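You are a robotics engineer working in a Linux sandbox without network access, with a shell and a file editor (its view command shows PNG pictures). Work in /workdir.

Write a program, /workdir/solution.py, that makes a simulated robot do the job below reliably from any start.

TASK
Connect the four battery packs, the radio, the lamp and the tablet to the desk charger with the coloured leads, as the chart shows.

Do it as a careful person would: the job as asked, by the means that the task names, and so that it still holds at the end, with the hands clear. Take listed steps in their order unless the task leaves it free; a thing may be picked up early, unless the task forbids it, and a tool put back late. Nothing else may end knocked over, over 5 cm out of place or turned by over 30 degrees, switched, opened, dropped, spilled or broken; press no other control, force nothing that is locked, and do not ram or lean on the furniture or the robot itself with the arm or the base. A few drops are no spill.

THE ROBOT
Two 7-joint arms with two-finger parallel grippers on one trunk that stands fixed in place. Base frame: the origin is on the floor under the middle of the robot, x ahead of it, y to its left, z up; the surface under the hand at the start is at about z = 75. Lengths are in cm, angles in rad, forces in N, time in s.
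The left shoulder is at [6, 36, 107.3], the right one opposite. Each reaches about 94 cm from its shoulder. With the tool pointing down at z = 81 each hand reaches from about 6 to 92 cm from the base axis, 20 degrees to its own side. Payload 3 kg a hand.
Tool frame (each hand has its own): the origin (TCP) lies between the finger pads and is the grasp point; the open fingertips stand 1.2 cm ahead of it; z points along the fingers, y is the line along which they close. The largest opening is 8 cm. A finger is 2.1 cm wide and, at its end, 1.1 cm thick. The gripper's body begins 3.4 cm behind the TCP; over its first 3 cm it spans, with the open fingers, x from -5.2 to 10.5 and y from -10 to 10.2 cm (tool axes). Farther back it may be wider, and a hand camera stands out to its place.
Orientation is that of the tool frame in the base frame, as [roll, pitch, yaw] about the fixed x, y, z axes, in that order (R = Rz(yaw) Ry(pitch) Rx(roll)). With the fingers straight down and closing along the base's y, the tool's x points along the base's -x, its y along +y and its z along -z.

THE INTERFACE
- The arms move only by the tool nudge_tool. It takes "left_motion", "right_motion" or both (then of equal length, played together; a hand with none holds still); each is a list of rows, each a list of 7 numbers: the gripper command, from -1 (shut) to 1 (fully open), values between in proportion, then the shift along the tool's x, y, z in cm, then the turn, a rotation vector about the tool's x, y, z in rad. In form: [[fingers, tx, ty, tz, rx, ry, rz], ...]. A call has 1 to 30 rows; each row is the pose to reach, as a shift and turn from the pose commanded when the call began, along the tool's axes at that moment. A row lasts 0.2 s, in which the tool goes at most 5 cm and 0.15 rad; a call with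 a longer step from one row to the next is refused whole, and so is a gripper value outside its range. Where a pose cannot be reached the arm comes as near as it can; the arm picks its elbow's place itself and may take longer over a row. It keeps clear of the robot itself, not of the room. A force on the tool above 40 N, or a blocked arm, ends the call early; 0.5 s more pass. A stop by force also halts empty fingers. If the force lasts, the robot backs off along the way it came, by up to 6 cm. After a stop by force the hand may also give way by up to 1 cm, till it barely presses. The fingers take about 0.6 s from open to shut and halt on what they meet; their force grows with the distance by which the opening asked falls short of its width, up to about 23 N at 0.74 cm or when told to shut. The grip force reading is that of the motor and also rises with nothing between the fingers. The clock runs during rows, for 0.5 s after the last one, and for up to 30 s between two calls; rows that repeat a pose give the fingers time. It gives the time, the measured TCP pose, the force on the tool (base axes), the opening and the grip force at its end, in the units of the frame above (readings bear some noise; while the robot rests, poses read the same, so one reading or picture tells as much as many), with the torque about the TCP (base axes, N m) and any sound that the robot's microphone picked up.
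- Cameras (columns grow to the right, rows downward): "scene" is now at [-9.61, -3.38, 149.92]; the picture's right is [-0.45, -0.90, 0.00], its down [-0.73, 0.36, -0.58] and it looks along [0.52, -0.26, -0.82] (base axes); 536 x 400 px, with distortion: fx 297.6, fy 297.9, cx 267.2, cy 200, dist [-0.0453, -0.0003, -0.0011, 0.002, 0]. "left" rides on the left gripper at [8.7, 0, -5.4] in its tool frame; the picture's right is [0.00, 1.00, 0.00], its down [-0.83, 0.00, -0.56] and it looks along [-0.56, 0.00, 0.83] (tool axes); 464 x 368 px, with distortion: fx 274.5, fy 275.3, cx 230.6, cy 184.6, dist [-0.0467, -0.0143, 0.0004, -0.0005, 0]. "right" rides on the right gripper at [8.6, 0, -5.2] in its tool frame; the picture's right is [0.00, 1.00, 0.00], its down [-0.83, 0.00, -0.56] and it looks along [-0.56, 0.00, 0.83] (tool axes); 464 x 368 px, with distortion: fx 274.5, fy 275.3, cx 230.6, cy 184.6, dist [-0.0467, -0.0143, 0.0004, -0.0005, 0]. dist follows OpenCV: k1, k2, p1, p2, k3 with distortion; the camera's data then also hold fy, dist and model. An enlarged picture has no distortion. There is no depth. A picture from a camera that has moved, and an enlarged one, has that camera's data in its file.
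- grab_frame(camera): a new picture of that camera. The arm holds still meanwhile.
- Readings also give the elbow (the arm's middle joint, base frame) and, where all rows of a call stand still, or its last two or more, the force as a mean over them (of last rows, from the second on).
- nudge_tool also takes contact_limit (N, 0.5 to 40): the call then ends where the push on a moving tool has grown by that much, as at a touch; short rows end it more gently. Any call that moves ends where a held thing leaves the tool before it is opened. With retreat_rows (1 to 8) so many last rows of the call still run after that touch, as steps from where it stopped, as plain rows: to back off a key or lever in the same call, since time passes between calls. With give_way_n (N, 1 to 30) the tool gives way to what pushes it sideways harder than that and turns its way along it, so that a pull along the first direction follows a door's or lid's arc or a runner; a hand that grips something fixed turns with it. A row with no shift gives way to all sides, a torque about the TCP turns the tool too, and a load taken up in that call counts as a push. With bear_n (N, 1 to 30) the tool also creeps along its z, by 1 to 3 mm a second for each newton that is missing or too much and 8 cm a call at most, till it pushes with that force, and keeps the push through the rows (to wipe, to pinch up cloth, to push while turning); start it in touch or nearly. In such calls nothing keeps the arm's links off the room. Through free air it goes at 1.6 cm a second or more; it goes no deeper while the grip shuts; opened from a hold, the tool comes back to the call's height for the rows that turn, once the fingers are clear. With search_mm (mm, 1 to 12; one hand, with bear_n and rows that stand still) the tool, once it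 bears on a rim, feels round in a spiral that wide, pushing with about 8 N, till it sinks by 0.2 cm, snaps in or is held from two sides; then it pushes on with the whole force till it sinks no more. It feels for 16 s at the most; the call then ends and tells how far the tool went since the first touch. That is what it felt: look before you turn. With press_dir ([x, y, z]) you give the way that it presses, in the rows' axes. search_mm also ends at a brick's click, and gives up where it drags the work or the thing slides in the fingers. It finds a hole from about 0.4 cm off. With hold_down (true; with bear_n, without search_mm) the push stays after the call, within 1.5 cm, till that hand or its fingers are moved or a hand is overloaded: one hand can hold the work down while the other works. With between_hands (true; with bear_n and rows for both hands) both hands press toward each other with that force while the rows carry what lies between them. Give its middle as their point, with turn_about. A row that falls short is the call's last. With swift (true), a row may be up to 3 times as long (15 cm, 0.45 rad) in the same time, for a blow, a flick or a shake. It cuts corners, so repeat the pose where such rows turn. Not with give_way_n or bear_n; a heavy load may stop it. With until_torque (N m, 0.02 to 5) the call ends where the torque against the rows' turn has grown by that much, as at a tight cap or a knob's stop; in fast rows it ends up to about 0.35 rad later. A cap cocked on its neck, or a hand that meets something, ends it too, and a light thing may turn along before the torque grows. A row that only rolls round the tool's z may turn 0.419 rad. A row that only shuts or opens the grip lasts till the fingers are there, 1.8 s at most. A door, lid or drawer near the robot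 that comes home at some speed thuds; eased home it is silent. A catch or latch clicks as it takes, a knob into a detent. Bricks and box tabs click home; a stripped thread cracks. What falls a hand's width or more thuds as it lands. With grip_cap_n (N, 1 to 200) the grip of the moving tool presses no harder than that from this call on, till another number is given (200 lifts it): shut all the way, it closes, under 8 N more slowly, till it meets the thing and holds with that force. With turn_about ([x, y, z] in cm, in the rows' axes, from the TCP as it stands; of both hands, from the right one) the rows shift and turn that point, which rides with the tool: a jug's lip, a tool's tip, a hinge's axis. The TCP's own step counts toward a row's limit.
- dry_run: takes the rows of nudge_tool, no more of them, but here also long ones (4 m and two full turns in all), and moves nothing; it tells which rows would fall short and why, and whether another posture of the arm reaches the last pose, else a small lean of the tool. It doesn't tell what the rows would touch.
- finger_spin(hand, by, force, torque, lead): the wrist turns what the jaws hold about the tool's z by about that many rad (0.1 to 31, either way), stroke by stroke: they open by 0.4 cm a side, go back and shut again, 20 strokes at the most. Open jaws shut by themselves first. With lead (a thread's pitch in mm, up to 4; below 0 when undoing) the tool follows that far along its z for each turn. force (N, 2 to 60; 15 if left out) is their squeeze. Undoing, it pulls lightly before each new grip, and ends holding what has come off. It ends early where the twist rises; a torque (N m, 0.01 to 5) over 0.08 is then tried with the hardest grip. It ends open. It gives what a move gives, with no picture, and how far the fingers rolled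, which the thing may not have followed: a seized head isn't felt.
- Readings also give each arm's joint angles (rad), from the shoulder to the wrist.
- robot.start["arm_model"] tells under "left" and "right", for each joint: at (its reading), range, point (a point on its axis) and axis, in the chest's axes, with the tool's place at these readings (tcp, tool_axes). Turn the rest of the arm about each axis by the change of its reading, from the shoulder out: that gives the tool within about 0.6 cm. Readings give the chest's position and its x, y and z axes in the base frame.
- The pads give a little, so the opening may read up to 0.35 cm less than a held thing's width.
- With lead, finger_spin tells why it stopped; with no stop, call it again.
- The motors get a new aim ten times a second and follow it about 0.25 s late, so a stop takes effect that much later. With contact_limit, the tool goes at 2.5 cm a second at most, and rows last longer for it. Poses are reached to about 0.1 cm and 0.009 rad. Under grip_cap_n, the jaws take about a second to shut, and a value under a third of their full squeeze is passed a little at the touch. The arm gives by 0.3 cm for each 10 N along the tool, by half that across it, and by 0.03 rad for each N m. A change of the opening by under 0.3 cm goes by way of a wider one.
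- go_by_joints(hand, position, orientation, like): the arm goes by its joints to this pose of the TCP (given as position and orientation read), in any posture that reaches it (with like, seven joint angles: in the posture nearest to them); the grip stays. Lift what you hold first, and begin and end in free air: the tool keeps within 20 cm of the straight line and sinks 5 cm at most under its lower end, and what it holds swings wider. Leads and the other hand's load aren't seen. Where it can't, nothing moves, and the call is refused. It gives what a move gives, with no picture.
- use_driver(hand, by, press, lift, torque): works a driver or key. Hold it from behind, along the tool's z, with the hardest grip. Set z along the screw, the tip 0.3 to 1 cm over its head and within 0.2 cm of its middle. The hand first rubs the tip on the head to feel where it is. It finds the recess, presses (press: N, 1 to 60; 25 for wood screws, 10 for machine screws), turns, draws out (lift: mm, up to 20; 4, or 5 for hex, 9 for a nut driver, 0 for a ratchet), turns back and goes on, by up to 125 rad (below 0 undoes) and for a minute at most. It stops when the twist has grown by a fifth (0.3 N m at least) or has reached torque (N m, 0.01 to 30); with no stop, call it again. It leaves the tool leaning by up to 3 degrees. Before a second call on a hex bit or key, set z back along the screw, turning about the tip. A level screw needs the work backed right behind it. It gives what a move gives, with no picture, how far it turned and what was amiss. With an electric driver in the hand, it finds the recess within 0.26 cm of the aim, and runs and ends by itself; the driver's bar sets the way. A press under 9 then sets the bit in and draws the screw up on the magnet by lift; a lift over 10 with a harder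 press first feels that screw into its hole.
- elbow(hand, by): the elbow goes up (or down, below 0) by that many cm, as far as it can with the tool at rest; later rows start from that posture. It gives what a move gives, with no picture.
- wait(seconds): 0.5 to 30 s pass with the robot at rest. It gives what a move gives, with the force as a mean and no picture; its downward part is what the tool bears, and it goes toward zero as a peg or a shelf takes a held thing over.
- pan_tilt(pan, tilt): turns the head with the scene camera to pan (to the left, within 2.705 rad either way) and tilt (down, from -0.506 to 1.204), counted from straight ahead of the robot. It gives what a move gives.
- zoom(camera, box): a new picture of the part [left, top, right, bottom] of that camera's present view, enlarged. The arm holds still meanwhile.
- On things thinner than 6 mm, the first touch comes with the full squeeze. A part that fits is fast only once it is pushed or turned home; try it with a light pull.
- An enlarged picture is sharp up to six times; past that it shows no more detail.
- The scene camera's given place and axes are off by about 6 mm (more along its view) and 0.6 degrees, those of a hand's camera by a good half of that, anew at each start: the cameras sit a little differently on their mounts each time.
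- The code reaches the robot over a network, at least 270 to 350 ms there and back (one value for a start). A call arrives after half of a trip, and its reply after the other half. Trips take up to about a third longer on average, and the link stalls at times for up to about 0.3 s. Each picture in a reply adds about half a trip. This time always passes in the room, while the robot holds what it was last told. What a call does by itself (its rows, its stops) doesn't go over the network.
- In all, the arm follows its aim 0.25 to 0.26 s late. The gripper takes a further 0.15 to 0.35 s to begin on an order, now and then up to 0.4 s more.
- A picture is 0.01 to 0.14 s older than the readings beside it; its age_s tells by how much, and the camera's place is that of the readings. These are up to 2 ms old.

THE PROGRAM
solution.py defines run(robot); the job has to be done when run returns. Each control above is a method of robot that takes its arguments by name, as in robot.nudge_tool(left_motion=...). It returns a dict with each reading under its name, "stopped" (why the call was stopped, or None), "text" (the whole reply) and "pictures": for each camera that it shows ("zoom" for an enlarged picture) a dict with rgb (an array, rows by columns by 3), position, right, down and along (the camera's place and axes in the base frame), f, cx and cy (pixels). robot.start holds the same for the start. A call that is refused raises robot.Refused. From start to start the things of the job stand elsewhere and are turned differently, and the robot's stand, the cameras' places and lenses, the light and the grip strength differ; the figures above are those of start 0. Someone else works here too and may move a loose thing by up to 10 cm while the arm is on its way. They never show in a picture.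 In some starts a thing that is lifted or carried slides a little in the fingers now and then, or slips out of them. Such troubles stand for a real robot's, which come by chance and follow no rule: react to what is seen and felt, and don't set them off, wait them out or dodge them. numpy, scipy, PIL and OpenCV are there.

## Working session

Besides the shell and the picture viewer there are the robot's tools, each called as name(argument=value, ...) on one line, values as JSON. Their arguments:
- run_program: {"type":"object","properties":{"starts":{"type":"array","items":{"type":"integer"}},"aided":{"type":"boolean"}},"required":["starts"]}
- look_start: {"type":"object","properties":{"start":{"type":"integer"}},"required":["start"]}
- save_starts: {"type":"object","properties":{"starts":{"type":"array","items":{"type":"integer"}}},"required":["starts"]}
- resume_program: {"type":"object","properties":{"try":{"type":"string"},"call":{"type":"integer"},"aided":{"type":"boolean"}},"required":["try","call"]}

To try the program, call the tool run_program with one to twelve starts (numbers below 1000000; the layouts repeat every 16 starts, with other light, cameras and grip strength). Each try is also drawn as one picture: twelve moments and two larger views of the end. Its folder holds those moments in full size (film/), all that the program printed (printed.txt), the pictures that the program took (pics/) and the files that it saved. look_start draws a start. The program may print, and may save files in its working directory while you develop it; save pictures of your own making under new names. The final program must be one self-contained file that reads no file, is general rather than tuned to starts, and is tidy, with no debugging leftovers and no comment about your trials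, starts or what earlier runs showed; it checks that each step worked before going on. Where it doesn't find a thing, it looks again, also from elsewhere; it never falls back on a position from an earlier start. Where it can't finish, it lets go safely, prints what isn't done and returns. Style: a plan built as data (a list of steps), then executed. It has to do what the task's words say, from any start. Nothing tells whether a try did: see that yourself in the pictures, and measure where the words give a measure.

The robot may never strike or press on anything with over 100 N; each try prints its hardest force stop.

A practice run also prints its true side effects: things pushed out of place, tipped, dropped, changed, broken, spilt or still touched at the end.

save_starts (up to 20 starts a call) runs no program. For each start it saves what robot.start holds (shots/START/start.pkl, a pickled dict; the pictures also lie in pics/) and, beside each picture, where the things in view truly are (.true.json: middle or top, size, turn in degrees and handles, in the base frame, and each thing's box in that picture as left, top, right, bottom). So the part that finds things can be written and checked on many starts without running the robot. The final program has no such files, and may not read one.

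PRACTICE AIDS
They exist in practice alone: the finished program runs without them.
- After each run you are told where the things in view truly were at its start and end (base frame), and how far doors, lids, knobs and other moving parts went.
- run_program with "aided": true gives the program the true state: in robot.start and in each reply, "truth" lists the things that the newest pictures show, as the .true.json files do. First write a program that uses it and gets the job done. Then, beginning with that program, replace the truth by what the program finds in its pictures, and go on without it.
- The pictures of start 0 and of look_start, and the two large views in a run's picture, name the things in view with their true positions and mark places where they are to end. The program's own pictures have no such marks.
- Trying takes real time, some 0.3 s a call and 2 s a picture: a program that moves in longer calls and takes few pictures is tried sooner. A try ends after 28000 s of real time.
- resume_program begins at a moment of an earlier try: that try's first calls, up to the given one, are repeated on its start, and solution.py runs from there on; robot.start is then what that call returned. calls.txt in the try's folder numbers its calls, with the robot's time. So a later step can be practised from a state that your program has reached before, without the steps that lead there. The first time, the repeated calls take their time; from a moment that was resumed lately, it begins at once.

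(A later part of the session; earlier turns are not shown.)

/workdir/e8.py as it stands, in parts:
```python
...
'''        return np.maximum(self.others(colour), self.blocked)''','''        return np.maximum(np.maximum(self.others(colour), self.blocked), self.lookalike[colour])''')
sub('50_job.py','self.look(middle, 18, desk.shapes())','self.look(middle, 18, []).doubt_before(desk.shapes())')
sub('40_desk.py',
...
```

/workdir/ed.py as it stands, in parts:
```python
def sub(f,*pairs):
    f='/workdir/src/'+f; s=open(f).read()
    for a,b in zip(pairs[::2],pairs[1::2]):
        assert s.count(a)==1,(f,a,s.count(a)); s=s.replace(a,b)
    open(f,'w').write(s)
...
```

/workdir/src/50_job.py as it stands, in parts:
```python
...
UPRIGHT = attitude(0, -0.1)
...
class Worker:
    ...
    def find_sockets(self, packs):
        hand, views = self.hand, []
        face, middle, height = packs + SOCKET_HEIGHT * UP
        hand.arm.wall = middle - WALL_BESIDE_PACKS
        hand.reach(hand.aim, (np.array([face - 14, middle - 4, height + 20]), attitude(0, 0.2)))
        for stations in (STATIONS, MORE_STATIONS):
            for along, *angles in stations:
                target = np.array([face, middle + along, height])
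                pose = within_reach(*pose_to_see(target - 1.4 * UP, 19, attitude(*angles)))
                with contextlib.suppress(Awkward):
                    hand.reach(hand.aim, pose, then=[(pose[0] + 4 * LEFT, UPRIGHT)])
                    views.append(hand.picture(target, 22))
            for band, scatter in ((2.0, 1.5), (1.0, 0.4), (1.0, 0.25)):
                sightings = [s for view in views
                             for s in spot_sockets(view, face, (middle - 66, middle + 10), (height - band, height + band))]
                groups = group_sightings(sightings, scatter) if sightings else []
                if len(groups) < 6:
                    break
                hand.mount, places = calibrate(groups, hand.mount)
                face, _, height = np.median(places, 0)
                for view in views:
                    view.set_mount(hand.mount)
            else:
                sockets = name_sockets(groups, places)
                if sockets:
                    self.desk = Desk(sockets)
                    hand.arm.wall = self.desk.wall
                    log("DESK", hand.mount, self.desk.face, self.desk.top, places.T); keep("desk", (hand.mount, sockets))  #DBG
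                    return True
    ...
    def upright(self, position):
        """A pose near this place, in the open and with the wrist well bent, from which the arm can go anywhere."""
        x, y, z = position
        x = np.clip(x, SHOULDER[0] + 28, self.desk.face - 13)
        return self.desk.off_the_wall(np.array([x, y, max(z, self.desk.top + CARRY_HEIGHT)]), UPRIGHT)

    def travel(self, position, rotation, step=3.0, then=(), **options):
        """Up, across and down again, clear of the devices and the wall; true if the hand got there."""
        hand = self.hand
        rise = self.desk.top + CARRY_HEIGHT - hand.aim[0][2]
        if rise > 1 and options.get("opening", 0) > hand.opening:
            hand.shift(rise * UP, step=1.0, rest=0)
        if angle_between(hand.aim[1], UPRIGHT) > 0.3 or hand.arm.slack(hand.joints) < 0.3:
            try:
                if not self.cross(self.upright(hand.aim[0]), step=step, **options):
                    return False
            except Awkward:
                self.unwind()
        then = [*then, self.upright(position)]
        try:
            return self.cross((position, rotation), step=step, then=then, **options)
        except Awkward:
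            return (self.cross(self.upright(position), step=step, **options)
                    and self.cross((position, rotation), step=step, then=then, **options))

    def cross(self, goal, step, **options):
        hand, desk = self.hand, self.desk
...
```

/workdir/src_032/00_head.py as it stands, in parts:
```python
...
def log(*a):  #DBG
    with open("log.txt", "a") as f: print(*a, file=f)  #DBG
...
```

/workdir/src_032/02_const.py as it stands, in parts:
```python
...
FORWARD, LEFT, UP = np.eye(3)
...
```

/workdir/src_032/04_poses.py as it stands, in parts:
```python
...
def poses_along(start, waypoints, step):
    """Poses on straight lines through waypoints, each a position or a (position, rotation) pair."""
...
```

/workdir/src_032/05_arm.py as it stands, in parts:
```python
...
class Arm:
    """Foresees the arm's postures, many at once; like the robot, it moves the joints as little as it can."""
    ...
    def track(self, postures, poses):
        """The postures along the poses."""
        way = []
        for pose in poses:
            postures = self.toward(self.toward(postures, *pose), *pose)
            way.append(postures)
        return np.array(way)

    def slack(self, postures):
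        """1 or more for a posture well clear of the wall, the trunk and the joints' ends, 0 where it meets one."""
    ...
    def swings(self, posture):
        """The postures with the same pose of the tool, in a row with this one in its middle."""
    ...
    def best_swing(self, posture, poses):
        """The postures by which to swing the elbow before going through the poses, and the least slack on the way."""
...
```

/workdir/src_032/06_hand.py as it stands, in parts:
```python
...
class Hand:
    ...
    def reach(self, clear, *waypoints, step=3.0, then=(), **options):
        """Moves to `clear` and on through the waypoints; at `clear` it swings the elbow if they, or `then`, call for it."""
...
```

```bash
cd /workdir && ls shots | head -30 | tr '\n' ' '; cat > t45.py <<'EOF'
from dev import *
st=pickle.load(open(glob.glob('shots/*/start.pkl')[0],'rb'))
arm=Arm(st,'right'); print(arm.ends.T)
arm.wall=-59.5
q=np.array([2.5,-0.9,-1.8,2.5,-1.2,0.9,1.6])
for pos in ([34,-4.7,83],[34,-4.7,88],[38,0,83],[40,-4.7,83]):
    pose=(np.array(pos,float),UPRIGHT)
    p=arm.track(q[None],[pose]*5)[-1,0]
    row=arm.swings(p)
    print(pos); print(np.c_[row,arm.slack(row)][::3].round(2))
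EOF
python t45.py
```

```text
0 1 10 11 112 12 13 14 15 16 2 3 32 4 48 5 6 64 7 8 80 9 96 [[-2.862 -1.728 -2.862  0.105 -2.862  0.    -3.648]
 [ 2.862  1.728  2.862  3.037  2.862  3.124  2.077]]
[34, -4.7, 83]
[[ 2.13 -3.07 -1.76  2.61 -2.84  2.65  1.02 -2.68]
 [ 2.28 -2.92 -1.59  2.59 -2.58  2.59  1.2  -2.39]
 [ 2.3  -2.7  -1.55  2.55 -2.28  2.45  1.41 -1.95]
 [ 2.31 -2.43 -1.56  2.52 -2.03  2.25  1.56 -1.41]
 [ 2.32 -2.13 -1.59  2.5  -1.84  1.99  1.65 -0.81]
 [ 2.34 -1.82 -1.63  2.49 -1.67  1.72  1.69 -0.19]
 [ 2.36 -1.51 -1.68  2.49 -1.52  1.44  1.7  -0.09]
 [ 2.41 -1.2  -1.74  2.5  -1.36  1.17  1.67  0.05]
 [ 2.47 -0.91 -1.81  2.51 -1.18  0.91  1.59  0.54]
 [ 2.57 -0.65 -1.9   2.54 -0.95  0.7   1.46  0.49]
 [ 2.71 -0.45 -2.02  2.58 -0.68  0.55  1.29  0.25]
 [ 2.91 -0.31 -2.18  2.6  -0.41  0.47  1.1  -0.08]
 [ 3.17 -0.22 -2.4   2.61 -0.19  0.44  0.94 -0.52]
 [ 3.47 -0.18 -2.67  2.62 -0.03  0.43  0.82 -1.01]
 [ 3.78 -0.16 -2.95  2.62  0.1   0.44  0.73 -1.53]
 [ 4.09 -0.16 -3.25  2.61  0.22  0.44  0.65 -2.05]
 [ 4.4  -0.18 -3.54  2.61  0.33  0.46  0.56 -2.57]]
[34, -4.7, 88]
[[ 3.01 -2.94 -0.84  2.59 -2.56  2.74  1.23 -2.42]
 [ 2.76 -2.84 -1.07  2.57 -2.35  2.67  1.37 -2.22]
 [ 2.57 -2.66 -1.24  2.53 -2.11  2.53  1.53 -1.86]
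 [ 2.46 -2.4  -1.36  2.51 -1.89  2.32  1.64 -1.35]
 [ 2.4  -2.11 -1.44  2.49 -1.71  2.06  1.7  -0.76]
 [ 2.37 -1.8  -1.5   2.49 -1.56  1.78  1.72 -0.14]
 [ 2.35 -1.49 -1.55  2.49 -1.41  1.5   1.7  -0.06]
 [ 2.35 -1.17 -1.6   2.51 -1.24  1.23  1.64 -0.04]
 [ 2.36 -0.87 -1.63  2.53 -1.05  0.98  1.54  0.34]
 [ 2.38 -0.6  -1.66  2.56 -0.8   0.78  1.38  0.81]
 [ 2.41 -0.37 -1.67  2.6  -0.51  0.65  1.18  0.76]
 [ 2.46 -0.18 -1.68  2.62 -0.19  0.59  0.95  0.67]
 [ 2.66 -0.05 -1.85  2.62  0.04  0.58  0.78  0.33]
 [ 2.98 -0.03 -2.16  2.62  0.09  0.58  0.74 -0.19]
 [ 3.3  -0.02 -2.47  2.62  0.11  0.58  0.73 -0.73]
 [ 3.62 -0.02 -2.79  2.62  0.12  0.58  0.72 -1.26]
 [ 3.94 -0.01 -3.11  2.62  0.13  0.58  0.71 -1.79]]
[38, 0, 83]
[[ 3.1  -2.94 -0.81  2.4  -2.74  2.57  1.09 -2.43]
 [ 2.84 -2.85 -1.07  2.38 -2.56  2.52  1.22 -2.24]
 [ 2.66 -2.67 -1.26  2.36 -2.32  2.41  1.38 -1.89]
 [ 2.56 -2.43 -1.39  2.33 -2.08  2.23  1.52 -1.4 ]
 [ 2.52 -2.14 -1.49  2.3  -1.86  1.99  1.61 -0.83]
 [ 2.51 -1.84 -1.58  2.29 -1.68  1.73  1.66 -0.23]
 [ 2.52 -1.54 -1.67  2.29 -1.51  1.46  1.66  0.38]
 [ 2.57 -1.24 -1.76  2.3  -1.33  1.2   1.63  0.49]
 [ 2.64 -0.96 -1.88  2.32 -1.13  0.96  1.55  0.37]
 [ 2.76 -0.71 -2.01  2.35 -0.9   0.76  1.43  0.17]
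 [ 2.93 -0.53 -2.18  2.38 -0.65  0.63  1.26 -0.11]
 [ 3.15 -0.4  -2.38  2.4  -0.4   0.56  1.1  -0.48]
 [ 3.41 -0.33 -2.62  2.41 -0.19  0.52  0.94 -0.92]
 [ 3.7  -0.29 -2.88  2.41 -0.    0.51  0.81 -1.39]
 [ 3.99 -0.28 -3.16  2.41  0.16  0.52  0.7  -1.88]
 [ 4.29 -0.3  -3.43  2.4   0.32  0.54  0.58 -2.38]
 [ 4.57 -0.34 -3.7   2.39  0.49  0.58  0.47 -2.85]]
[40, -4.7, 83]
[[ 2.88 -2.98 -0.94  2.46 -2.76  2.6   0.98 -2.51]
 [ 2.62 -2.88 -1.18  2.44 -2.57  2.55  1.12 -2.3 ]
 [ 2.47 -2.69 -1.34  2.41 -2.31  2.44  1.29 -1.92]
 [ 2.39 -2.43 -1.44  2.38 -2.06  2.24  1.44 -1.41]
 [ 2.36 -2.14 -1.52  2.36 -1.85  2.01  1.53 -0.83]
 [ 2.36 -1.84 -1.59  2.35 -1.68  1.74  1.57 -0.22]
 [ 2.38 -1.53 -1.67  2.35 -1.51  1.47  1.58  0.01]
 [ 2.42 -1.23 -1.75  2.36 -1.34  1.2   1.55  0.1 ]
 [ 2.5  -0.94 -1.85  2.38 -1.14  0.96  1.47  0.54]
 [ 2.61 -0.69 -1.98  2.4  -0.91  0.76  1.34  0.42]
 [ 2.77 -0.5  -2.13  2.44 -0.66  0.62  1.18  0.15]
 [ 2.99 -0.37 -2.33  2.46 -0.41  0.54  1.01 -0.22]
 [ 3.26 -0.3  -2.57  2.47 -0.2   0.51  0.86 -0.66]
 [ 3.55 -0.26 -2.83  2.47 -0.03  0.5   0.73 -1.14]
 [ 3.85 -0.25 -3.11  2.47  0.13  0.5   0.62 -1.64]
 [ 4.15 -0.26 -3.39  2.47  0.27  0.52  0.52 -2.14]
 [ 4.44 -0.29 -3.67  2.46  0.43  0.54  0.41 -2.64]]
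```

```bash
cd /workdir && cat > t45.py <<'EOF'
from dev import *
st=pickle.load(open(glob.glob('shots/*/start.pkl')[0],'rb'))
arm=Arm(st,'right')
arm.wall=-59.5
for q,pos in (([2.5,-0.9,-1.8,2.5,-1.2,0.9,1.6],[34,-4.7,83]),([2.5,-1.0,-1.8,2.5,-1.2,1.0,1.6],[34.2,-2.5,83]),([2.5,-0.7,-1.9,2.5,-1.0,0.8,1.5],[34,-4.7,83])):
  q=np.array(q); pos=np.array(pos,float); q=arm.track(q[None],[(pos,UPRIGHT)]*5)[-1,0]
  for z in (83,86,89,92,95,98):
    clear=(np.r_[pos[:2],z],UPRIGHT); first=poses_along((pos,UPRIGHT),[clear],3.0)
    poses=poses_along(clear,[(np.array([43.5,10.3,z]),UPRIGHT),(np.array([43.5,10.3,83]),UPRIGHT)],2.0)
    t=time.time(); sw,sl=arm.best_swing(arm.track(q[None],first)[-1,0],poses)
    print(z,len(sw),round(sl,2),round(time.time()-t,2),np.round(sw[-1],1) if len(sw) else '')
EOF
python t45.py; grep -c "Awk\|can't get there" runs/03[123]_start*/log.txt | grep -v ":0"
```

```text
83 0 -0.23 0.14 
86 0 -0.24 0.14 
89 5 1.3 0.15 [ 1.9 -0.  -1.1  2.6  0.1  0.6  0.8]
92 4 1.41 0.16 [ 1.8 -0.2 -1.   2.6 -0.1  0.7  0.9]
95 4 1.56 0.11 [ 1.7 -0.2 -0.9  2.6 -0.2  0.8  0.9]
98 3 1.57 0.12 [ 1.6 -0.3 -0.8  2.6 -0.2  0.9  1. ]
83 0 -0.19 0.08 
86 0 -0.2 0.08 
89 0 -0.21 0.09 
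92 5 1.35 0.1 [ 1.9 -0.1 -1.   2.5  0.   0.7  0.8]
95 4 1.38 0.14 [ 1.8 -0.2 -1.   2.5 -0.1  0.8  0.9]
98 4 1.45 0.11 [ 1.7 -0.3 -0.9  2.5 -0.2  0.9  1. ]
83 1 -0.18 0.13 [ 2.4 -1.  -1.8  2.5 -1.2  1.   1.6]
86 0 -0.36 0.09 
89 4 1.31 0.14 [ 1.9 -0.  -1.1  2.6  0.1  0.6  0.7]
92 3 1.4 0.15 [ 1.8 -0.2 -1.   2.6 -0.1  0.7  0.9]
95 3 1.52 0.15 [ 1.7 -0.2 -0.9  2.6 -0.2  0.8  0.9]
98 3 1.5 0.13 [ 1.7 -0.3 -0.8  2.6 -0.2  0.9  1. ]
runs/031_start188/log.txt:3
runs/031_start191/log.txt:1
runs/032_start204/log.txt:1
runs/032_start222/log.txt:3
```

```bash
cd /workdir && cat > e9.py <<'EOF'
from ed import *
sub('50_job.py','''        try:
            return self.cross((position, rotation), step=step, then=then, **options)
        except Awkward:
            return (self.cross(self.upright(position), step=step, **options)
                    and self.cross((position, rotation), step=step, then=then, **options))
''','''        with contextlib.suppress(Awkward):
            return self.cross((position, rotation), step=step, then=then, **options)
        return self.detour(then[-1], step=step, **options) and self.cross((position, rotation), step=step, then=then, **options)

    def detour(self, goal, **options):
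        """Goes to an upright pose; if the elbow can't swing round for that, the hand first rises to where it can."""
        with contextlib.suppress(Awkward):
            return self.cross(goal, **options)
        log("DETOUR")  #DBG
        low = self.upright(self.hand.aim[0])
        return self.hand.reach((low[0] + 10 * UP, UPRIGHT), low, goal, **options)
''')
EOF
python e9.py; sed -i 's/\^UNWIND|/^UNWIND|^DETOUR|^OUT|/' tr.sh; python build.py; cat src/00_head.py src/02_const.py src/04_poses.py
```

```text
1966 lines
"""Connects the packs, the radio, the lamp and the tablet to the desk charger, as the chart shows.

The right hand's camera finds the sockets, reads the chart and finds the plugs. The plan is a list of
steps, one for each plug. Lengths are in cm, angles in rad, and places are in the base frame.
"""

import contextlib
import functools
import itertools
import re
from collections import namedtuple

import cv2
import numpy as np
from scipy import ndimage
from scipy.optimize import least_squares
from scipy.sparse.csgraph import dijkstra
from scipy.spatial import cKDTree
from scipy.spatial.transform import Rotation
import pickle, time, traceback, sys  #DBG
np.set_printoptions(precision=2, suppress=True, linewidth=200)  #DBG
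PICS = []; LIMIT = 2600  #DBG
def log(*a):  #DBG
    with open("log.txt", "a") as f: print(*a, file=f)  #DBG
def keep(name, thing):  #DBG
    with open(name + ".pkl", "wb") as f: pickle.dump(thing, f)  #DBG
def log_picture(v):  #DBG
    PICS.append(({k: x for k, x in v.picture.items() if k != "rgb"}, v.mount, v.hidden)); keep("pics", PICS)  #DBG
    log("    PIC", len(PICS) - 1, traceback.extract_stack()[-3].name)  #DBG
def log_move(h, options):  #DBG
    r = h.reply; s = h.side; h.calls = getattr(h, "calls", 0) + 1  #DBG
    who = [f.name for f in traceback.extract_stack()[:-2] if f.name not in ("move", "shift", "play", "follow", "travel", "<genexpr>", "grip")][-1]  #DBG
    if r["time_s"] > LIMIT: log("ABORT"); raise SystemExit  #DBG
    extra = [l[:200] for l in r["text"].split("\n") if not l.startswith(("left_", "right_", "chest", "head ", "head_", "time_s", "stopped in", "stops so")) and "allow a turn" not in l]  #DBG
    e = Rotation.from_matrix(h.rotation @ np.diag([-1., 1, -1])).as_euler("ZXY") * [1, -1, -1]  #DBG
    log(f"    {r['time_s']:.0f}s {who}", h.position, e, "err", h.position - h.aim[0], "F", h.force.round(1).tolist(), "w", h.width, "q", np.round(r[s + "_joint angles"], 1).tolist(), (r["stopped"] or "")[:110], extra or "")  #DBG
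PORTS = ("port 1", "port 2", "port 3", "port 4", "port A", "port B", "port C")
DEVICES = ("pack 1", "pack 2", "pack 3", "pack 4", "radio", "lamp", "tablet")
PLUG_FOR = {**dict.fromkeys(PORTS[:4] + DEVICES[:4], "round"),
            **dict.fromkeys(PORTS[4:], "flat"), **dict.fromkeys(DEVICES[4:], "small")}
TABLE = 75.0
FORWARD, LEFT, UP = np.eye(3)


class Trouble(Exception):
    """Something didn't work out as it should."""


class Awkward(Trouble):
    """The arm has no safe way to a pose."""
# ---------------------------------------------------------------- poses

CAMERA_IN_TOOL = np.array([8.65, 0.0, -5.3])
CAMERA_AXES_IN_TOOL = np.array([[0, 1, 0], [-0.827, 0, -0.5625], [-0.5625, 0, 0.827]]).T
PAD_HALF_WIDTH, PAD_REACH, FINGER_THICKNESS = 1.05, 1.2, 1.2


def grid(xs, ys, zs):
    """All points with these coordinates; an argument that is a single number gives no axis."""
    return np.squeeze(np.stack(np.meshgrid(xs, ys, zs, indexing="ij"), -1))


def turning(axis, angle):
    """The rotation matrices for these angles about a coordinate axis."""
    matrix = np.zeros(np.shape(angle) + (3, 3))
    first, second = (axis + 1) % 3, (axis + 2) % 3
    matrix[..., axis, axis] = 1
    matrix[..., first, first] = matrix[..., second, second] = np.cos(angle)
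    matrix[..., second, first], matrix[..., first, second] = np.sin(angle), -np.sin(angle)
    return matrix


def attitude(yaw=0.0, pitch=0.0, roll=0.0):
    """Fingers down, pointing forward by `pitch` and to the right by `roll`, the camera facing `yaw`."""
    return turning(2, yaw) @ turning(0, -roll) @ turning(1, np.pi - pitch)


def heading(yaw):
    return np.stack([np.cos(yaw), np.sin(yaw), np.zeros_like(yaw)], -1)


def angle_between(first, second):
    return Rotation.from_matrix(first.T @ second).magnitude()


def poses_along(start, waypoints, step):
    """Poses on straight lines through waypoints, each a position or a (position, rotation) pair."""
    poses = [start]
    for waypoint in waypoints:
        origin, axes = poses[-1]
        end, rotation = waypoint if isinstance(waypoint, tuple) else (waypoint, axes)
        shift, turn = np.asarray(end, float) - origin, Rotation.from_matrix(axes.T @ rotation).as_rotvec()
        count = int(max(1, np.ceil(np.linalg.norm(shift) / step), np.ceil(np.linalg.norm(turn) / 0.1)))
        poses += [(origin + shift * k, axes @ Rotation.from_rotvec(turn * k).as_matrix())
                  for k in np.arange(1, count + 1) / count]
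    return poses[1:]


def pose_to_see(target, distance, rotation):
    """The hand's pose from which its camera has the target in the picture's middle."""
    return target - rotation @ (CAMERA_IN_TOOL + distance * CAMERA_AXES_IN_TOOL[:, 2]), rotation
```

run_program(starts=[247,249,250,251,252,253,254,255,256,257,269,270])

```text
start 247: the program ran to its end; ended at 1446 s after 578 calls; force stops 0; side effects: none; picture: runs/034_start247/film.png
truly, at the start (base frame, cm): yellow charging lead middle [46.7, 17.1, 75.4]; yellow barrel plug middle [57.7, 23.2, 75.5], turned -69.0 degrees; yellow barrel plug middle [58.5, 18.6, 75.5], turned -75.0 degrees; black charging lead middle [45.7, 8.6, 75.4]; black barrel plug middle [57.7, 7.3, 75.5], turned -104.0 degrees; black barrel plug middle [56.7, 2.7, 75.5], turned -106.0 degrees; red charging lead middle [40.8, -5.7, 75.2]; red barrel plug middle [52.3, -2.4, 75.5], turned -84.0 degrees; red barrel plug middle [53.1, -4.8, 75.5], turned -80.0 degrees; blue charging lead middle [40.7, -11.1, 75.4]; blue barrel plug middle [53.1, -10.5, 75.5], turned -97.0 degrees; blue barrel plug middle [52.2, -15.2, 75.5], turned -101.0 degrees; green charging lead middle [41.9, -18.4, 75.2]; green flat plug middle [54.1, -20.4, 75.4], turned -110.0 degrees; green small plug middle [52.3, -24.8, 75.4], turned -110.0 degrees; orange charging lead middle [46.5, -28.3, 75.2]
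truly, at the end (base frame, cm): yellow charging lead middle [50.1, 2.0, 78.9]; yellow barrel plug middle [60.3, -5.3, 78.7], turned 10.0 degrees; yellow barrel plug middle [60.3, 8.5, 78.6], turned -157.0 degrees; black charging lead middle [49.7, 7.2, 77.3]; black barrel plug middle [60.3, 15.3, 78.6], turned -90.0 degrees; black barrel plug middle [60.3, 0.5, 78.6], turned -90.0 degrees; red charging lead middle [49.5, 1.5, 76.7]; red barrel plug middle [60.3, 11.9, 78.6], turned -90.0 degrees; red barrel plug middle [60.3, -8.2, 78.6], turned -90.0 degrees; blue charging lead middle [50.8, 7.1, 77.5]; blue barrel plug middle [60.3, -2.4, 78.6], turned -90.0 degrees; blue barrel plug middle [60.3, 18.7, 78.6], turned -90.0 degrees; green charging lead middle [50.9, -31.6, 76.6]; green flat plug middle [60.3, -17.9, 78.6], turned -90.0 degrees; green small plug middle [60.2, -45.7, 78.6], turned -90.0 degrees; orange charging lead middle [50.6, -24.6, 76.3]
All leads are connected.

start 249: the program ran to its end; ended at 2522 s after 1114 calls; force stops 0; side effects: none; picture: runs/034_start249/film.png
truly, at the start (base frame, cm): yellow charging lead middle [37.3, -2.3, 75.2]; yellow barrel plug middle [49.3, 0.3, 75.5], turned -89.0 degrees; yellow barrel plug middle [49.4, -4.5, 75.5], turned -89.0 degrees; black charging lead middle [46.1, -8.2, 75.2]; black barrel plug middle [58.2, -6.0, 75.5], turned -91.0 degrees; black barrel plug middle [58.2, -10.8, 75.5], turned -91.0 degrees; red charging lead middle [45.6, -16.2, 75.2]; red barrel plug middle [57.9, -16.5, 75.5], turned -103.0 degrees; red barrel plug middle [56.9, -21.2, 75.5], turned -103.0 degrees; blue charging lead middle [45.6, -31.0, 75.2]; blue barrel plug middle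 [56.5, -25.3, 75.5], turned -74.0 degrees; blue barrel plug middle [57.8, -29.9, 75.5], turned -74.0 degrees; green charging lead middle [45.9, -46.1, 75.4]; green flat plug middle [56.5, -39.8, 75.5], turned -69.0 degrees; green small plug middle [57.6, -43.6, 75.5], turned -74.0 degrees; orange charging lead middle [46.1, -46.2, 75.4]
truly, at the end (base frame, cm): yellow charging lead middle [49.8, -18.3, 76.9]; yellow barrel plug middle [60.3, -25.3, 78.5], turned -90.0 degrees; yellow barrel plug middle [60.3, -11.5, 78.6], turned -90.0 degrees; black charging lead middle [49.0, -10.9, 76.6]; black barrel plug middle [60.3, -4.7, 78.6], turned -90.0 degrees; black barrel plug middle [60.3, -19.5, 78.6], turned -90.0 degrees; red charging lead middle [49.5, -18.5, 76.8]; red barrel plug middle [60.3, -8.1, 78.6], turned -91.0 degrees; red barrel plug middle [60.3, -28.2, 78.6], turned -91.0 degrees; blue charging lead middle [51.2, -12.5, 77.2]; blue barrel plug middle [60.3, -22.4, 78.6], turned -90.0 degrees; blue barrel plug middle [60.3, -1.3, 78.6], turned -89.0 degrees; green charging lead middle [51.0, -50.4, 76.7]; green flat plug middle [60.3, -37.9, 78.6], turned -90.0 degrees; green small plug middle [60.2, -65.6, 78.6], turned -95.0 degrees; orange charging lead middle [50.4, -44.2, 76.3]
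radio: its plug wasn't found
radio: its plug wasn't found
radio: its plug wasn't found
radio: its plug wasn't found
radio: its plug wasn't found
radio: its plug wasn't found
radio: its plug wasn't found
Not plugged in, or not fully: radio

start 250: the program ran to its end; ended at 1748 s after 736 calls; force stops 0; side effects: none; picture: runs/034_start250/film.png
truly, at the start (base frame, cm): yellow charging lead middle [48.3, 24.4, 75.2]; yellow barrel plug middle [60.3, 21.8, 75.5], turned -113.0 degrees; yellow barrel plug middle [58.4, 17.4, 75.5], turned -113.0 degrees; black charging lead middle [44.7, 3.1, 75.3]; black barrel plug middle [53.6, 12.1, 75.5], turned -54.0 degrees; black barrel plug middle [56.0, 7.4, 75.5], turned -57.0 degrees; red charging lead middle [41.3, 1.0, 75.5]; red barrel plug middle [52.7, -2.1, 75.6], turned -103.0 degrees; red barrel plug middle [52.9, 4.0, 75.6], turned -67.0 degrees; blue charging lead middle [46.9, -18.4, 75.2]; blue barrel plug middle [59.2, -19.1, 75.5], turned -105.0 degrees; blue barrel plug middle [58.0, -23.8, 75.5], turned -105.0 degrees; green charging lead middle [38.8, -18.4, 75.3]; green flat plug middle [51.1, -19.3, 75.4], turned -105.0 degrees; green small plug middle [49.6, -23.9, 75.4], turned -105.0 degrees; orange charging lead middle [47.4, -39.2, 75.2]
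truly, at the end (base frame, cm): yellow charging lead middle [49.9, 2.2, 76.9]; yellow barrel plug middle [60.3, -5.3, 78.6], turned -90.0 degrees; yellow barrel plug middle [60.3, 8.5, 78.6], turned -90.0 degrees; black charging lead middle [51.2, 5.1, 78.4]; black barrel plug middle [60.0, 0.5, 78.6], turned -88.0 degrees; black barrel plug middle [60.3, 15.4, 78.5], turned -91.0 degrees; red charging lead middle [51.3, 1.4, 76.6]; red barrel plug middle [60.3, -8.2, 78.6], turned -90.0 degrees; red barrel plug middle [60.3, 11.9, 78.6], turned -88.0 degrees; blue charging lead middle [51.4, 8.3, 76.9]; blue barrel plug middle [60.3, -2.4, 78.5], turned -90.0 degrees; blue barrel plug middle [60.3, 18.8, 78.6], turned -93.0 degrees; green charging lead middle [50.9, -31.3, 76.7]; green flat plug middle [60.3, -17.9, 78.6], turned -90.0 degrees; green small plug middle [60.2, -45.6, 78.6], turned -94.0 degrees; orange charging lead middle [50.1, -24.4, 76.5]
port 1: its plug wasn't found
pack 2: its plug wasn't found
port 1: its plug wasn't found
pack 2: its plug wasn't found
All leads are connected.

start 251: the program ran to its end; ended at 1300 s after 515 calls; force stops 0; side effects: none; picture: runs/034_start251/film.png
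truly, at the start (base frame, cm): yellow charging lead middle [43.7, -6.4, 75.2]; yellow barrel plug middle [54.4, -0.4, 75.5], turned -72.0 degrees; yellow barrel plug middle [55.9, -4.9, 75.5], turned -72.0 degrees; black charging lead middle [45.5, -18.4, 75.2]; black barrel plug middle [56.3, -12.4, 75.5], turned -72.0 degrees; black barrel plug middle [57.8, -16.9, 75.5], turned -72.0 degrees; red charging lead middle [43.3, -30.5, 75.2]; red barrel plug middle [52.5, -22.2, 75.5], turned -59.0 degrees; red barrel plug middle [54.6, -26.4, 75.5], turned -66.0 degrees; blue charging lead middle [45.6, -37.3, 75.2]; blue barrel plug middle [56.6, -31.8, 75.5], turned -73.0 degrees; blue barrel plug middle [57.9, -36.5, 75.5], turned -80.0 degrees; green charging lead middle [44.9, -44.1, 75.2]; green flat plug middle [56.6, -40.2, 75.4], turned -83.0 degrees; green small plug middle [57.1, -45.0, 75.4], turned -83.0 degrees; orange charging lead middle [46.6, -57.3, 75.2]
truly, at the end (base frame, cm): yellow charging lead middle [49.9, -18.4, 77.1]; yellow barrel plug middle [60.3, -25.3, 78.6], turned -89.0 degrees; yellow barrel plug middle [60.3, -11.5, 78.6], turned -90.0 degrees; black charging lead middle [49.0, -11.0, 76.6]; black barrel plug middle [60.3, -4.7, 78.6], turned -90.0 degrees; black barrel plug middle [60.3, -19.5, 78.6], turned -90.0 degrees; red charging lead middle [49.5, -18.6, 76.8]; red barrel plug middle [60.3, -8.1, 78.6], turned -90.0 degrees; red barrel plug middle [60.3, -28.2, 78.6], turned -90.0 degrees; blue charging lead middle [51.3, -12.2, 77.0]; blue barrel plug middle [60.3, -22.4, 78.6], turned -90.0 degrees; blue barrel plug middle [60.3, -1.3, 78.6], turned -90.0 degrees; green charging lead middle [51.0, -51.6, 76.7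]; green flat plug middle [60.3, -37.9, 78.6], turned -90.0 degrees; green small plug middle [60.2, -65.7, 78.6], turned -90.0 degrees; orange charging lead middle [50.2, -44.3, 76.5]
All leads are connected.

start 252: the program ran to its end; ended at 1568 s after 643 calls; force stops 0; side effects: none; picture: runs/034_start252/film.png
truly, at the start (base frame, cm): yellow charging lead middle [40.7, 6.9, 75.2]; yellow barrel plug middle [52.6, 10.1, 75.5], turned -86.0 degrees; yellow barrel plug middle [52.9, 5.4, 75.5], turned -86.0 degrees; black charging lead middle [35.2, -8.7, 75.2]; black barrel plug middle [47.5, -8.1, 75.5], turned -99.0 degrees; black barrel plug middle [46.8, -12.9, 75.5], turned -99.0 degrees; red charging lead middle [35.9, -20.4, 75.2]; red barrel plug middle [47.6, -16.9, 75.5], turned -85.0 degrees; red barrel plug middle [48.1, -21.6, 75.5], turned -85.0 degrees; blue charging lead middle [42.7, -33.6, 75.2]; blue barrel plug middle [54.3, -32.6, 75.5], turned -84.0 degrees; blue barrel plug middle [54.8, -37.3, 75.5], turned -83.0 degrees; green charging lead middle [35.9, -38.2, 75.2]; green flat plug middle [48.2, -37.7, 75.4], turned -99.0 degrees; green small plug middle [47.4, -42.4, 75.4], turned -99.0 degrees; orange charging lead middle [32.9, -47.7, 75.2]
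truly, at the end (base frame, cm): yellow charging lead middle [44.9, -13.1, 76.7]; yellow barrel plug middle [55.3, -20.3, 78.5], turned -90.0 degrees; yellow barrel plug middle [55.3, -6.5, 78.5], turned -89.0 degrees; black charging lead middle [43.9, -7.1, 76.4]; black barrel plug middle [55.3, 0.3, 78.6], turned -90.0 degrees; black barrel plug middle [55.3, -14.4, 78.6], turned -91.0 degrees; red charging lead middle [44.5, -13.7, 76.5]; red barrel plug middle [55.3, -3.1, 78.5], turned -89.0 degrees; red barrel plug middle [55.3, -23.2, 78.5], turned -90.0 degrees; blue charging lead middle [45.1, -7.5, 77.6]; blue barrel plug middle [55.3, -17.3, 78.6], turned -91.0 degrees; blue barrel plug middle [55.3, 3.7, 78.5], turned -90.0 degrees; green charging lead middle [45.9, -46.4, 76.7]; green flat plug middle [55.3, -32.9, 78.6], turned -89.0 degrees; green small plug middle [55.2, -60.7, 78.6], turned -90.0 degrees; orange charging lead middle [45.1, -39.4, 76.5]
All leads are connected.

start 253: the program ran to its end; ended at 1672 s after 695 calls; force stops 0; side effects: none; picture: runs/034_start253/film.png
truly, at the start (base frame, cm): yellow charging lead middle [54.9, 9.8, 75.2]; yellow barrel plug middle [67.1, 12.0, 75.5], turned -91.0 degrees; yellow barrel plug middle [67.0, 7.2, 75.5], turned -91.0 degrees; black charging lead middle [54.1, 3.4, 75.2]; black barrel plug middle [66.4, 3.8, 75.5], turned -99.0 degrees; black barrel plug middle [65.6, -1.0, 75.5], turned -99.0 degrees; red charging lead middle [55.4, -4.7, 76.5]; red barrel plug middle [67.4, -2.8, 75.5], turned -103.0 degrees; red barrel plug middle [67.1, -7.5, 75.5], turned -46.0 degrees; blue charging lead middle [54.4, -9.7, 75.3]; blue barrel plug middle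 [65.9, -14.4, 75.5], turned -125.0 degrees; blue barrel plug middle [63.1, -18.3, 75.5], turned -123.0 degrees; green charging lead middle [56.8, -29.5, 75.2]; green flat plug middle [69.0, -28.0, 75.4], turned -94.0 degrees; green small plug middle [68.6, -32.8, 75.4], turned -94.0 degrees; orange charging lead middle [52.4, -44.0, 75.2]
truly, at the end (base frame, cm): yellow charging lead middle [64.8, -3.3, 76.8]; yellow barrel plug middle [75.3, -10.3, 78.6], turned -90.0 degrees; yellow barrel plug middle [75.3, 3.5, 78.5], turned -90.0 degrees; black charging lead middle [64.0, 3.6, 76.3]; black barrel plug middle [75.3, 10.3, 78.6], turned -90.0 degrees; black barrel plug middle [75.3, -4.5, 78.6], turned -91.0 degrees; red charging lead middle [64.6, -3.7, 76.7]; red barrel plug middle [75.3, 6.9, 78.6], turned -90.0 degrees; red barrel plug middle [75.3, -13.2, 78.6], turned -90.0 degrees; blue charging lead middle [64.9, 2.8, 77.3]; blue barrel plug middle [75.3, -7.4, 78.6], turned -90.0 degrees; blue barrel plug middle [75.3, 13.7, 78.6], turned -90.0 degrees; green charging lead middle [66.0, -36.5, 76.7]; green flat plug middle [75.3, -22.9, 78.6], turned -90.0 degrees; green small plug middle [75.2, -50.7, 78.6], turned -90.0 degrees; orange charging lead middle [65.1, -29.4, 76.7]
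All leads are connected.

start 254: the program ran to its end; ended at 1613 s after 658 calls; force stops 0; side effects: none; picture: runs/034_start254/film.png
truly, at the start (base frame, cm): yellow charging lead middle [29.6, 4.8, 75.2]; yellow barrel plug middle [39.1, 11.1, 75.5], turned -69.0 degrees; yellow barrel plug middle [42.1, 8.2, 75.5], turned -73.0 degrees; black charging lead middle [31.9, -0.7, 76.4]; black barrel plug middle [43.7, 2.8, 75.7], turned -73.0 degrees; black barrel plug middle [43.9, -2.0, 75.5], turned -100.0 degrees; red charging lead middle [41.8, -0.8, 75.2]; red barrel plug middle [53.2, 3.5, 75.5], turned -80.0 degrees; red barrel plug middle [54.1, -1.2, 75.5], turned -80.0 degrees; blue charging lead middle [38.6, -17.9, 75.2]; blue barrel plug middle [50.6, -15.0, 75.5], turned -87.0 degrees; blue barrel plug middle [50.8, -19.7, 75.5], turned -87.0 degrees; green charging lead middle [39.1, -27.9, 75.2]; green flat plug middle [50.9, -24.6, 75.4], turned -86.0 degrees; green small plug middle [51.1, -29.4, 75.4], turned -86.0 degrees; orange charging lead middle [31.2, -36.0, 75.2]
truly, at the end (base frame, cm): yellow charging lead middle [44.8, -3.2, 77.1]; yellow barrel plug middle [55.3, -10.3, 78.6], turned -90.0 degrees; yellow barrel plug middle [55.3, 3.5, 78.6], turned -90.0 degrees; black charging lead middle [44.0, 2.6, 76.7]; black barrel plug middle [55.3, 10.3, 78.6], turned -90.0 degrees; black barrel plug middle [55.3, -4.5, 78.6], turned -90.0 degrees; red charging lead middle [44.5, -3.0, 76.5]; red barrel plug middle [55.3, 6.9, 78.6], turned -90.0 degrees; red barrel plug middle [55.3, -13.2, 78.6], turned -90.0 degrees; blue charging lead middle [46.3, 2.9, 77.9]; blue barrel plug middle [55.1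, -7.4, 78.7], turned 91.0 degrees; blue barrel plug middle [55.3, 13.7, 78.6], turned -42.0 degrees; green charging lead middle [45.9, -36.7, 76.6]; green flat plug middle [55.3, -23.0, 78.6], turned -87.0 degrees; green small plug middle [55.2, -50.7, 78.6], turned -90.0 degrees; orange charging lead middle [45.1, -29.3, 76.6]
All leads are connected.

start 255: the program ran to its end; ended at 1503 s after 591 calls; force stops 0; side effects: none; picture: runs/034_start255/film.png
truly, at the start (base frame, cm): yellow charging lead middle [50.8, 4.6, 75.2]; yellow barrel plug middle [63.0, 6.4, 75.5], turned -92.0 degrees; yellow barrel plug middle [62.8, 1.6, 75.5], turned -92.0 degrees; black charging lead middle [47.0, -8.7, 75.4]; black barrel plug middle [57.9, -2.8, 75.6], turned -70.0 degrees; black barrel plug middle [59.1, -7.2, 75.6], turned -71.0 degrees; red charging lead middle [52.8, -8.5, 75.2]; red barrel plug middle [64.2, -13.2, 75.5], turned -125.0 degrees; red barrel plug middle [61.5, -17.1, 75.5], turned -123.0 degrees; blue charging lead middle [47.7, -24.4, 75.2]; blue barrel plug middle [59.6, -21.3, 75.5], turned -86.0 degrees; blue barrel plug middle [59.9, -26.1, 75.5], turned -86.0 degrees; green charging lead middle [44.4, -33.8, 75.3]; green flat plug middle [56.9, -33.6, 75.4], turned -96.0 degrees; green small plug middle [55.4, -38.2, 75.5], turned -101.0 degrees; orange charging lead middle [51.9, -33.5, 75.4]
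truly, at the end (base frame, cm): yellow charging lead middle [54.5, -7.0, 77.5]; yellow barrel plug middle [65.3, -15.3, 78.6], turned -90.0 degrees; yellow barrel plug middle [65.3, -1.5, 78.6], turned -90.0 degrees; black charging lead middle [53.9, -1.6, 76.5]; black barrel plug middle [65.3, 5.3, 78.6], turned -90.0 degrees; black barrel plug middle [65.3, -9.5, 78.6], turned -90.0 degrees; red charging lead middle [56.4, -6.5, 77.8]; red barrel plug middle [65.3, 1.9, 78.5], turned -90.0 degrees; red barrel plug middle [65.3, -18.2, 78.5], turned -90.0 degrees; blue charging lead middle [55.1, -3.0, 77.5]; blue barrel plug middle [65.3, -12.4, 78.6], turned -90.0 degrees; blue barrel plug middle [65.3, 8.7, 78.6], turned -90.0 degrees; green charging lead middle [57.2, -39.4, 77.0]; green flat plug middle [65.3, -27.9, 78.6], turned -90.0 degrees; green small plug middle [65.2, -55.7, 78.6], turned -90.0 degrees; orange charging lead middle [55.5, -34.6, 76.6]
All leads are connected.

start 256: the program ran to its end; ended at 1381 s after 576 calls; force stops 0; side effects: none; picture: runs/034_start256/film.png
truly, at the start (base frame, cm): yellow charging lead middle [34.5, 1.0, 75.2]; yellow barrel plug middle [46.7, 2.2, 75.5], turned -95.0 degrees; yellow barrel plug middle [46.3, -2.6, 75.5], turned -95.0 degrees; black charging lead middle [41.4, -8.7, 75.2]; black barrel plug middle [52.7, -3.7, 75.5], turned -77.0 degrees; black barrel plug middle [53.8, -8.4, 75.5], turned -77.0 degrees; red charging lead middle [37.9, -17.7, 75.2]; red barrel plug middle [49.4, -13.0, 75.5], turned -79.0 degrees; red barrel plug middle [50.1, -17.8, 75.5], turned -80.0 degrees; blue charging lead middle [32.5, -24.7, 75.3]; blue barrel plug middle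 [44.0, -26.0, 75.5], turned -111.0 degrees; blue barrel plug middle [44.0, -30.7, 75.5], turned -111.0 degrees; green charging lead middle [41.9, -33.6, 75.2]; green flat plug middle [54.1, -35.8, 75.4], turned -111.0 degrees; green small plug middle [52.2, -40.2, 75.4], turned -112.0 degrees; orange charging lead middle [33.3, -44.0, 75.2]
truly, at the end (base frame, cm): yellow charging lead middle [44.9, -13.4, 77.0]; yellow barrel plug middle [55.3, -20.3, 78.6], turned -90.0 degrees; yellow barrel plug middle [55.3, -6.5, 78.6], turned -88.0 degrees; black charging lead middle [44.0, -6.0, 76.6]; black barrel plug middle [55.3, 0.3, 78.6], turned -90.0 degrees; black barrel plug middle [55.3, -14.5, 78.6], turned -90.0 degrees; red charging lead middle [44.5, -13.6, 76.7]; red barrel plug middle [55.3, -3.1, 78.6], turned -90.0 degrees; red barrel plug middle [55.3, -23.2, 78.6], turned -89.0 degrees; blue charging lead middle [45.4, -7.4, 77.5]; blue barrel plug middle [55.3, -17.4, 78.6], turned -90.0 degrees; blue barrel plug middle [55.3, 3.7, 78.6], turned -90.0 degrees; green charging lead middle [45.9, -46.7, 76.5]; green flat plug middle [55.3, -33.0, 78.6], turned -88.0 degrees; green small plug middle [55.2, -60.7, 78.6], turned -90.0 degrees; orange charging lead middle [45.1, -39.3, 76.6]
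All leads are connected.

start 257: the program ran to its end; ended at 1991 s after 833 calls; force stops 0; side effects: none; picture: runs/034_start257/film.png
truly, at the start (base frame, cm): yellow charging lead middle [43.0, 9.7, 75.2]; yellow barrel plug middle [55.3, 9.3, 75.5], turned -103.0 degrees; yellow barrel plug middle [54.2, 4.6, 75.5], turned -103.0 degrees; black charging lead middle [44.7, -13.6, 75.3]; black barrel plug middle [54.5, -6.2, 75.5], turned -63.0 degrees; black barrel plug middle [56.7, -10.5, 75.5], turned -63.0 degrees; red charging lead middle [33.1, -19.1, 75.3]; red barrel plug middle [45.1, -14.5, 75.5], turned -75.0 degrees; red barrel plug middle [44.5, -19.1, 75.6], turned -69.0 degrees; blue charging lead middle [41.2, -23.9, 75.3]; blue barrel plug middle [52.0, -20.5, 75.5], turned -86.0 degrees; blue barrel plug middle [54.2, -24.5, 75.5], turned -83.0 degrees; green charging lead middle [40.3, -37.5, 75.2]; green flat plug middle [52.5, -35.7, 75.4], turned -93.0 degrees; green small plug middle [52.1, -40.5, 75.4], turned -93.0 degrees; orange charging lead middle [35.2, -54.0, 75.2]
truly, at the end (base frame, cm): yellow charging lead middle [44.6, -12.0, 77.2]; yellow barrel plug middle [55.3, -20.3, 78.6], turned -90.0 degrees; yellow barrel plug middle [55.3, -6.5, 78.6], turned -90.0 degrees; black charging lead middle [45.0, -5.9, 76.5]; black barrel plug middle [55.3, 0.3, 78.6], turned -89.0 degrees; black barrel plug middle [55.3, -14.5, 78.6], turned -90.0 degrees; red charging lead middle [44.4, -13.4, 76.8]; red barrel plug middle [55.3, -3.1, 78.6], turned -88.0 degrees; red barrel plug middle [55.3, -23.2, 78.6], turned -91.0 degrees; blue charging lead middle [46.0, -9.8, 76.8]; blue barrel plug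 middle [55.3, -17.4, 78.6], turned -89.0 degrees; blue barrel plug middle [55.3, 3.7, 78.6], turned -88.0 degrees; green charging lead middle [45.9, -46.6, 76.9]; green flat plug middle [55.3, -32.9, 78.6], turned -90.0 degrees; green small plug middle [55.2, -60.7, 78.6], turned -90.0 degrees; orange charging lead middle [45.1, -39.4, 76.8]
All leads are connected.

start 269: the program ran to its end; ended at 1566 s after 659 calls; force stops 0; side effects: none; picture: runs/034_start269/film.png
truly, at the start (base frame, cm): yellow charging lead middle [54.9, 9.8, 75.2]; yellow barrel plug middle [67.1, 12.1, 75.5], turned -91.0 degrees; yellow barrel plug middle [67.0, 7.3, 75.5], turned -91.0 degrees; black charging lead middle [54.1, 3.4, 75.2]; black barrel plug middle [66.4, 3.8, 75.5], turned -99.0 degrees; black barrel plug middle [65.6, -0.9, 75.5], turned -99.0 degrees; red charging lead middle [55.4, -4.7, 76.5]; red barrel plug middle [67.4, -2.7, 75.5], turned -103.0 degrees; red barrel plug middle [67.1, -7.5, 75.5], turned -46.0 degrees; blue charging lead middle [54.4, -9.7, 75.3]; blue barrel plug middle [65.9, -14.3, 75.5], turned -125.0 degrees; blue barrel plug middle [63.1, -18.2, 75.5], turned -123.0 degrees; green charging lead middle [56.8, -29.5, 75.2]; green flat plug middle [69.0, -28.0, 75.4], turned -94.0 degrees; green small plug middle [68.6, -32.8, 75.4], turned -94.0 degrees; orange charging lead middle [52.5, -44.0, 75.2]
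truly, at the end (base frame, cm): yellow charging lead middle [64.8, -3.3, 77.0]; yellow barrel plug middle [75.3, -10.3, 78.6], turned -90.0 degrees; yellow barrel plug middle [75.3, 3.5, 78.6], turned -90.0 degrees; black charging lead middle [64.0, 3.2, 76.3]; black barrel plug middle [75.3, 10.3, 78.6], turned -90.0 degrees; black barrel plug middle [75.3, -4.5, 78.6], turned -90.0 degrees; red charging lead middle [64.5, -3.6, 76.7]; red barrel plug middle [75.3, 6.9, 78.6], turned -90.0 degrees; red barrel plug middle [75.3, -13.2, 78.6], turned -90.0 degrees; blue charging lead middle [65.3, 3.0, 77.5]; blue barrel plug middle [75.3, -7.4, 78.6], turned -90.0 degrees; blue barrel plug middle [75.3, 13.7, 78.6], turned -90.0 degrees; green charging lead middle [66.0, -36.6, 76.7]; green flat plug middle [75.3, -22.9, 78.6], turned -90.0 degrees; green small plug middle [75.2, -50.7, 78.6], turned -90.0 degrees; orange charging lead middle [65.1, -29.3, 76.7]
All leads are connected.

start 270: the program ran to its end; ended at 1613 s after 691 calls; force stops 0; side effects: none; picture: runs/034_start270/film.png
truly, at the start (base frame, cm): yellow charging lead middle [29.6, 4.8, 75.2]; yellow barrel plug middle [39.1, 11.1, 75.5], turned -69.0 degrees; yellow barrel plug middle [42.1, 8.2, 75.5], turned -73.0 degrees; black charging lead middle [31.9, -0.7, 76.4]; black barrel plug middle [43.7, 2.8, 75.7], turned -73.0 degrees; black barrel plug middle [43.9, -2.0, 75.5], turned -100.0 degrees; red charging lead middle [41.8, -0.8, 75.2]; red barrel plug middle [53.2, 3.5, 75.5], turned -80.0 degrees; red barrel plug middle [54.1, -1.2, 75.5], turned -80.0 degrees; blue charging lead middle [38.6, -17.9, 75.2]; blue barrel plug middle [50.6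, -15.0, 75.5], turned -87.0 degrees; blue barrel plug middle [50.8, -19.7, 75.5], turned -87.0 degrees; green charging lead middle [39.1, -27.9, 75.2]; green flat plug middle [50.9, -24.6, 75.4], turned -86.0 degrees; green small plug middle [51.1, -29.4, 75.4], turned -86.0 degrees; orange charging lead middle [31.2, -36.0, 75.2]
truly, at the end (base frame, cm): yellow charging lead middle [45.0, -3.9, 77.1]; yellow barrel plug middle [55.3, -10.3, 78.6], turned -90.0 degrees; yellow barrel plug middle [55.3, 3.5, 78.6], turned -90.0 degrees; black charging lead middle [43.9, 2.7, 76.6]; black barrel plug middle [55.3, 10.3, 78.7], turned -90.0 degrees; black barrel plug middle [55.3, -4.5, 78.6], turned -90.0 degrees; red charging lead middle [44.5, -3.0, 76.5]; red barrel plug middle [55.3, 6.9, 78.6], turned -88.0 degrees; red barrel plug middle [55.3, -13.2, 78.6], turned -90.0 degrees; blue charging lead middle [46.7, 2.9, 77.8]; blue barrel plug middle [55.3, -7.4, 78.6], turned 9.0 degrees; blue barrel plug middle [55.3, 13.7, 78.5], turned 4.0 degrees; green charging lead middle [46.0, -36.6, 76.5]; green flat plug middle [55.3, -22.9, 78.6], turned -90.0 degrees; green small plug middle [55.2, -50.7, 78.6], turned -90.0 degrees; orange charging lead middle [45.1, -29.4, 76.6]
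All leads are connected.
```

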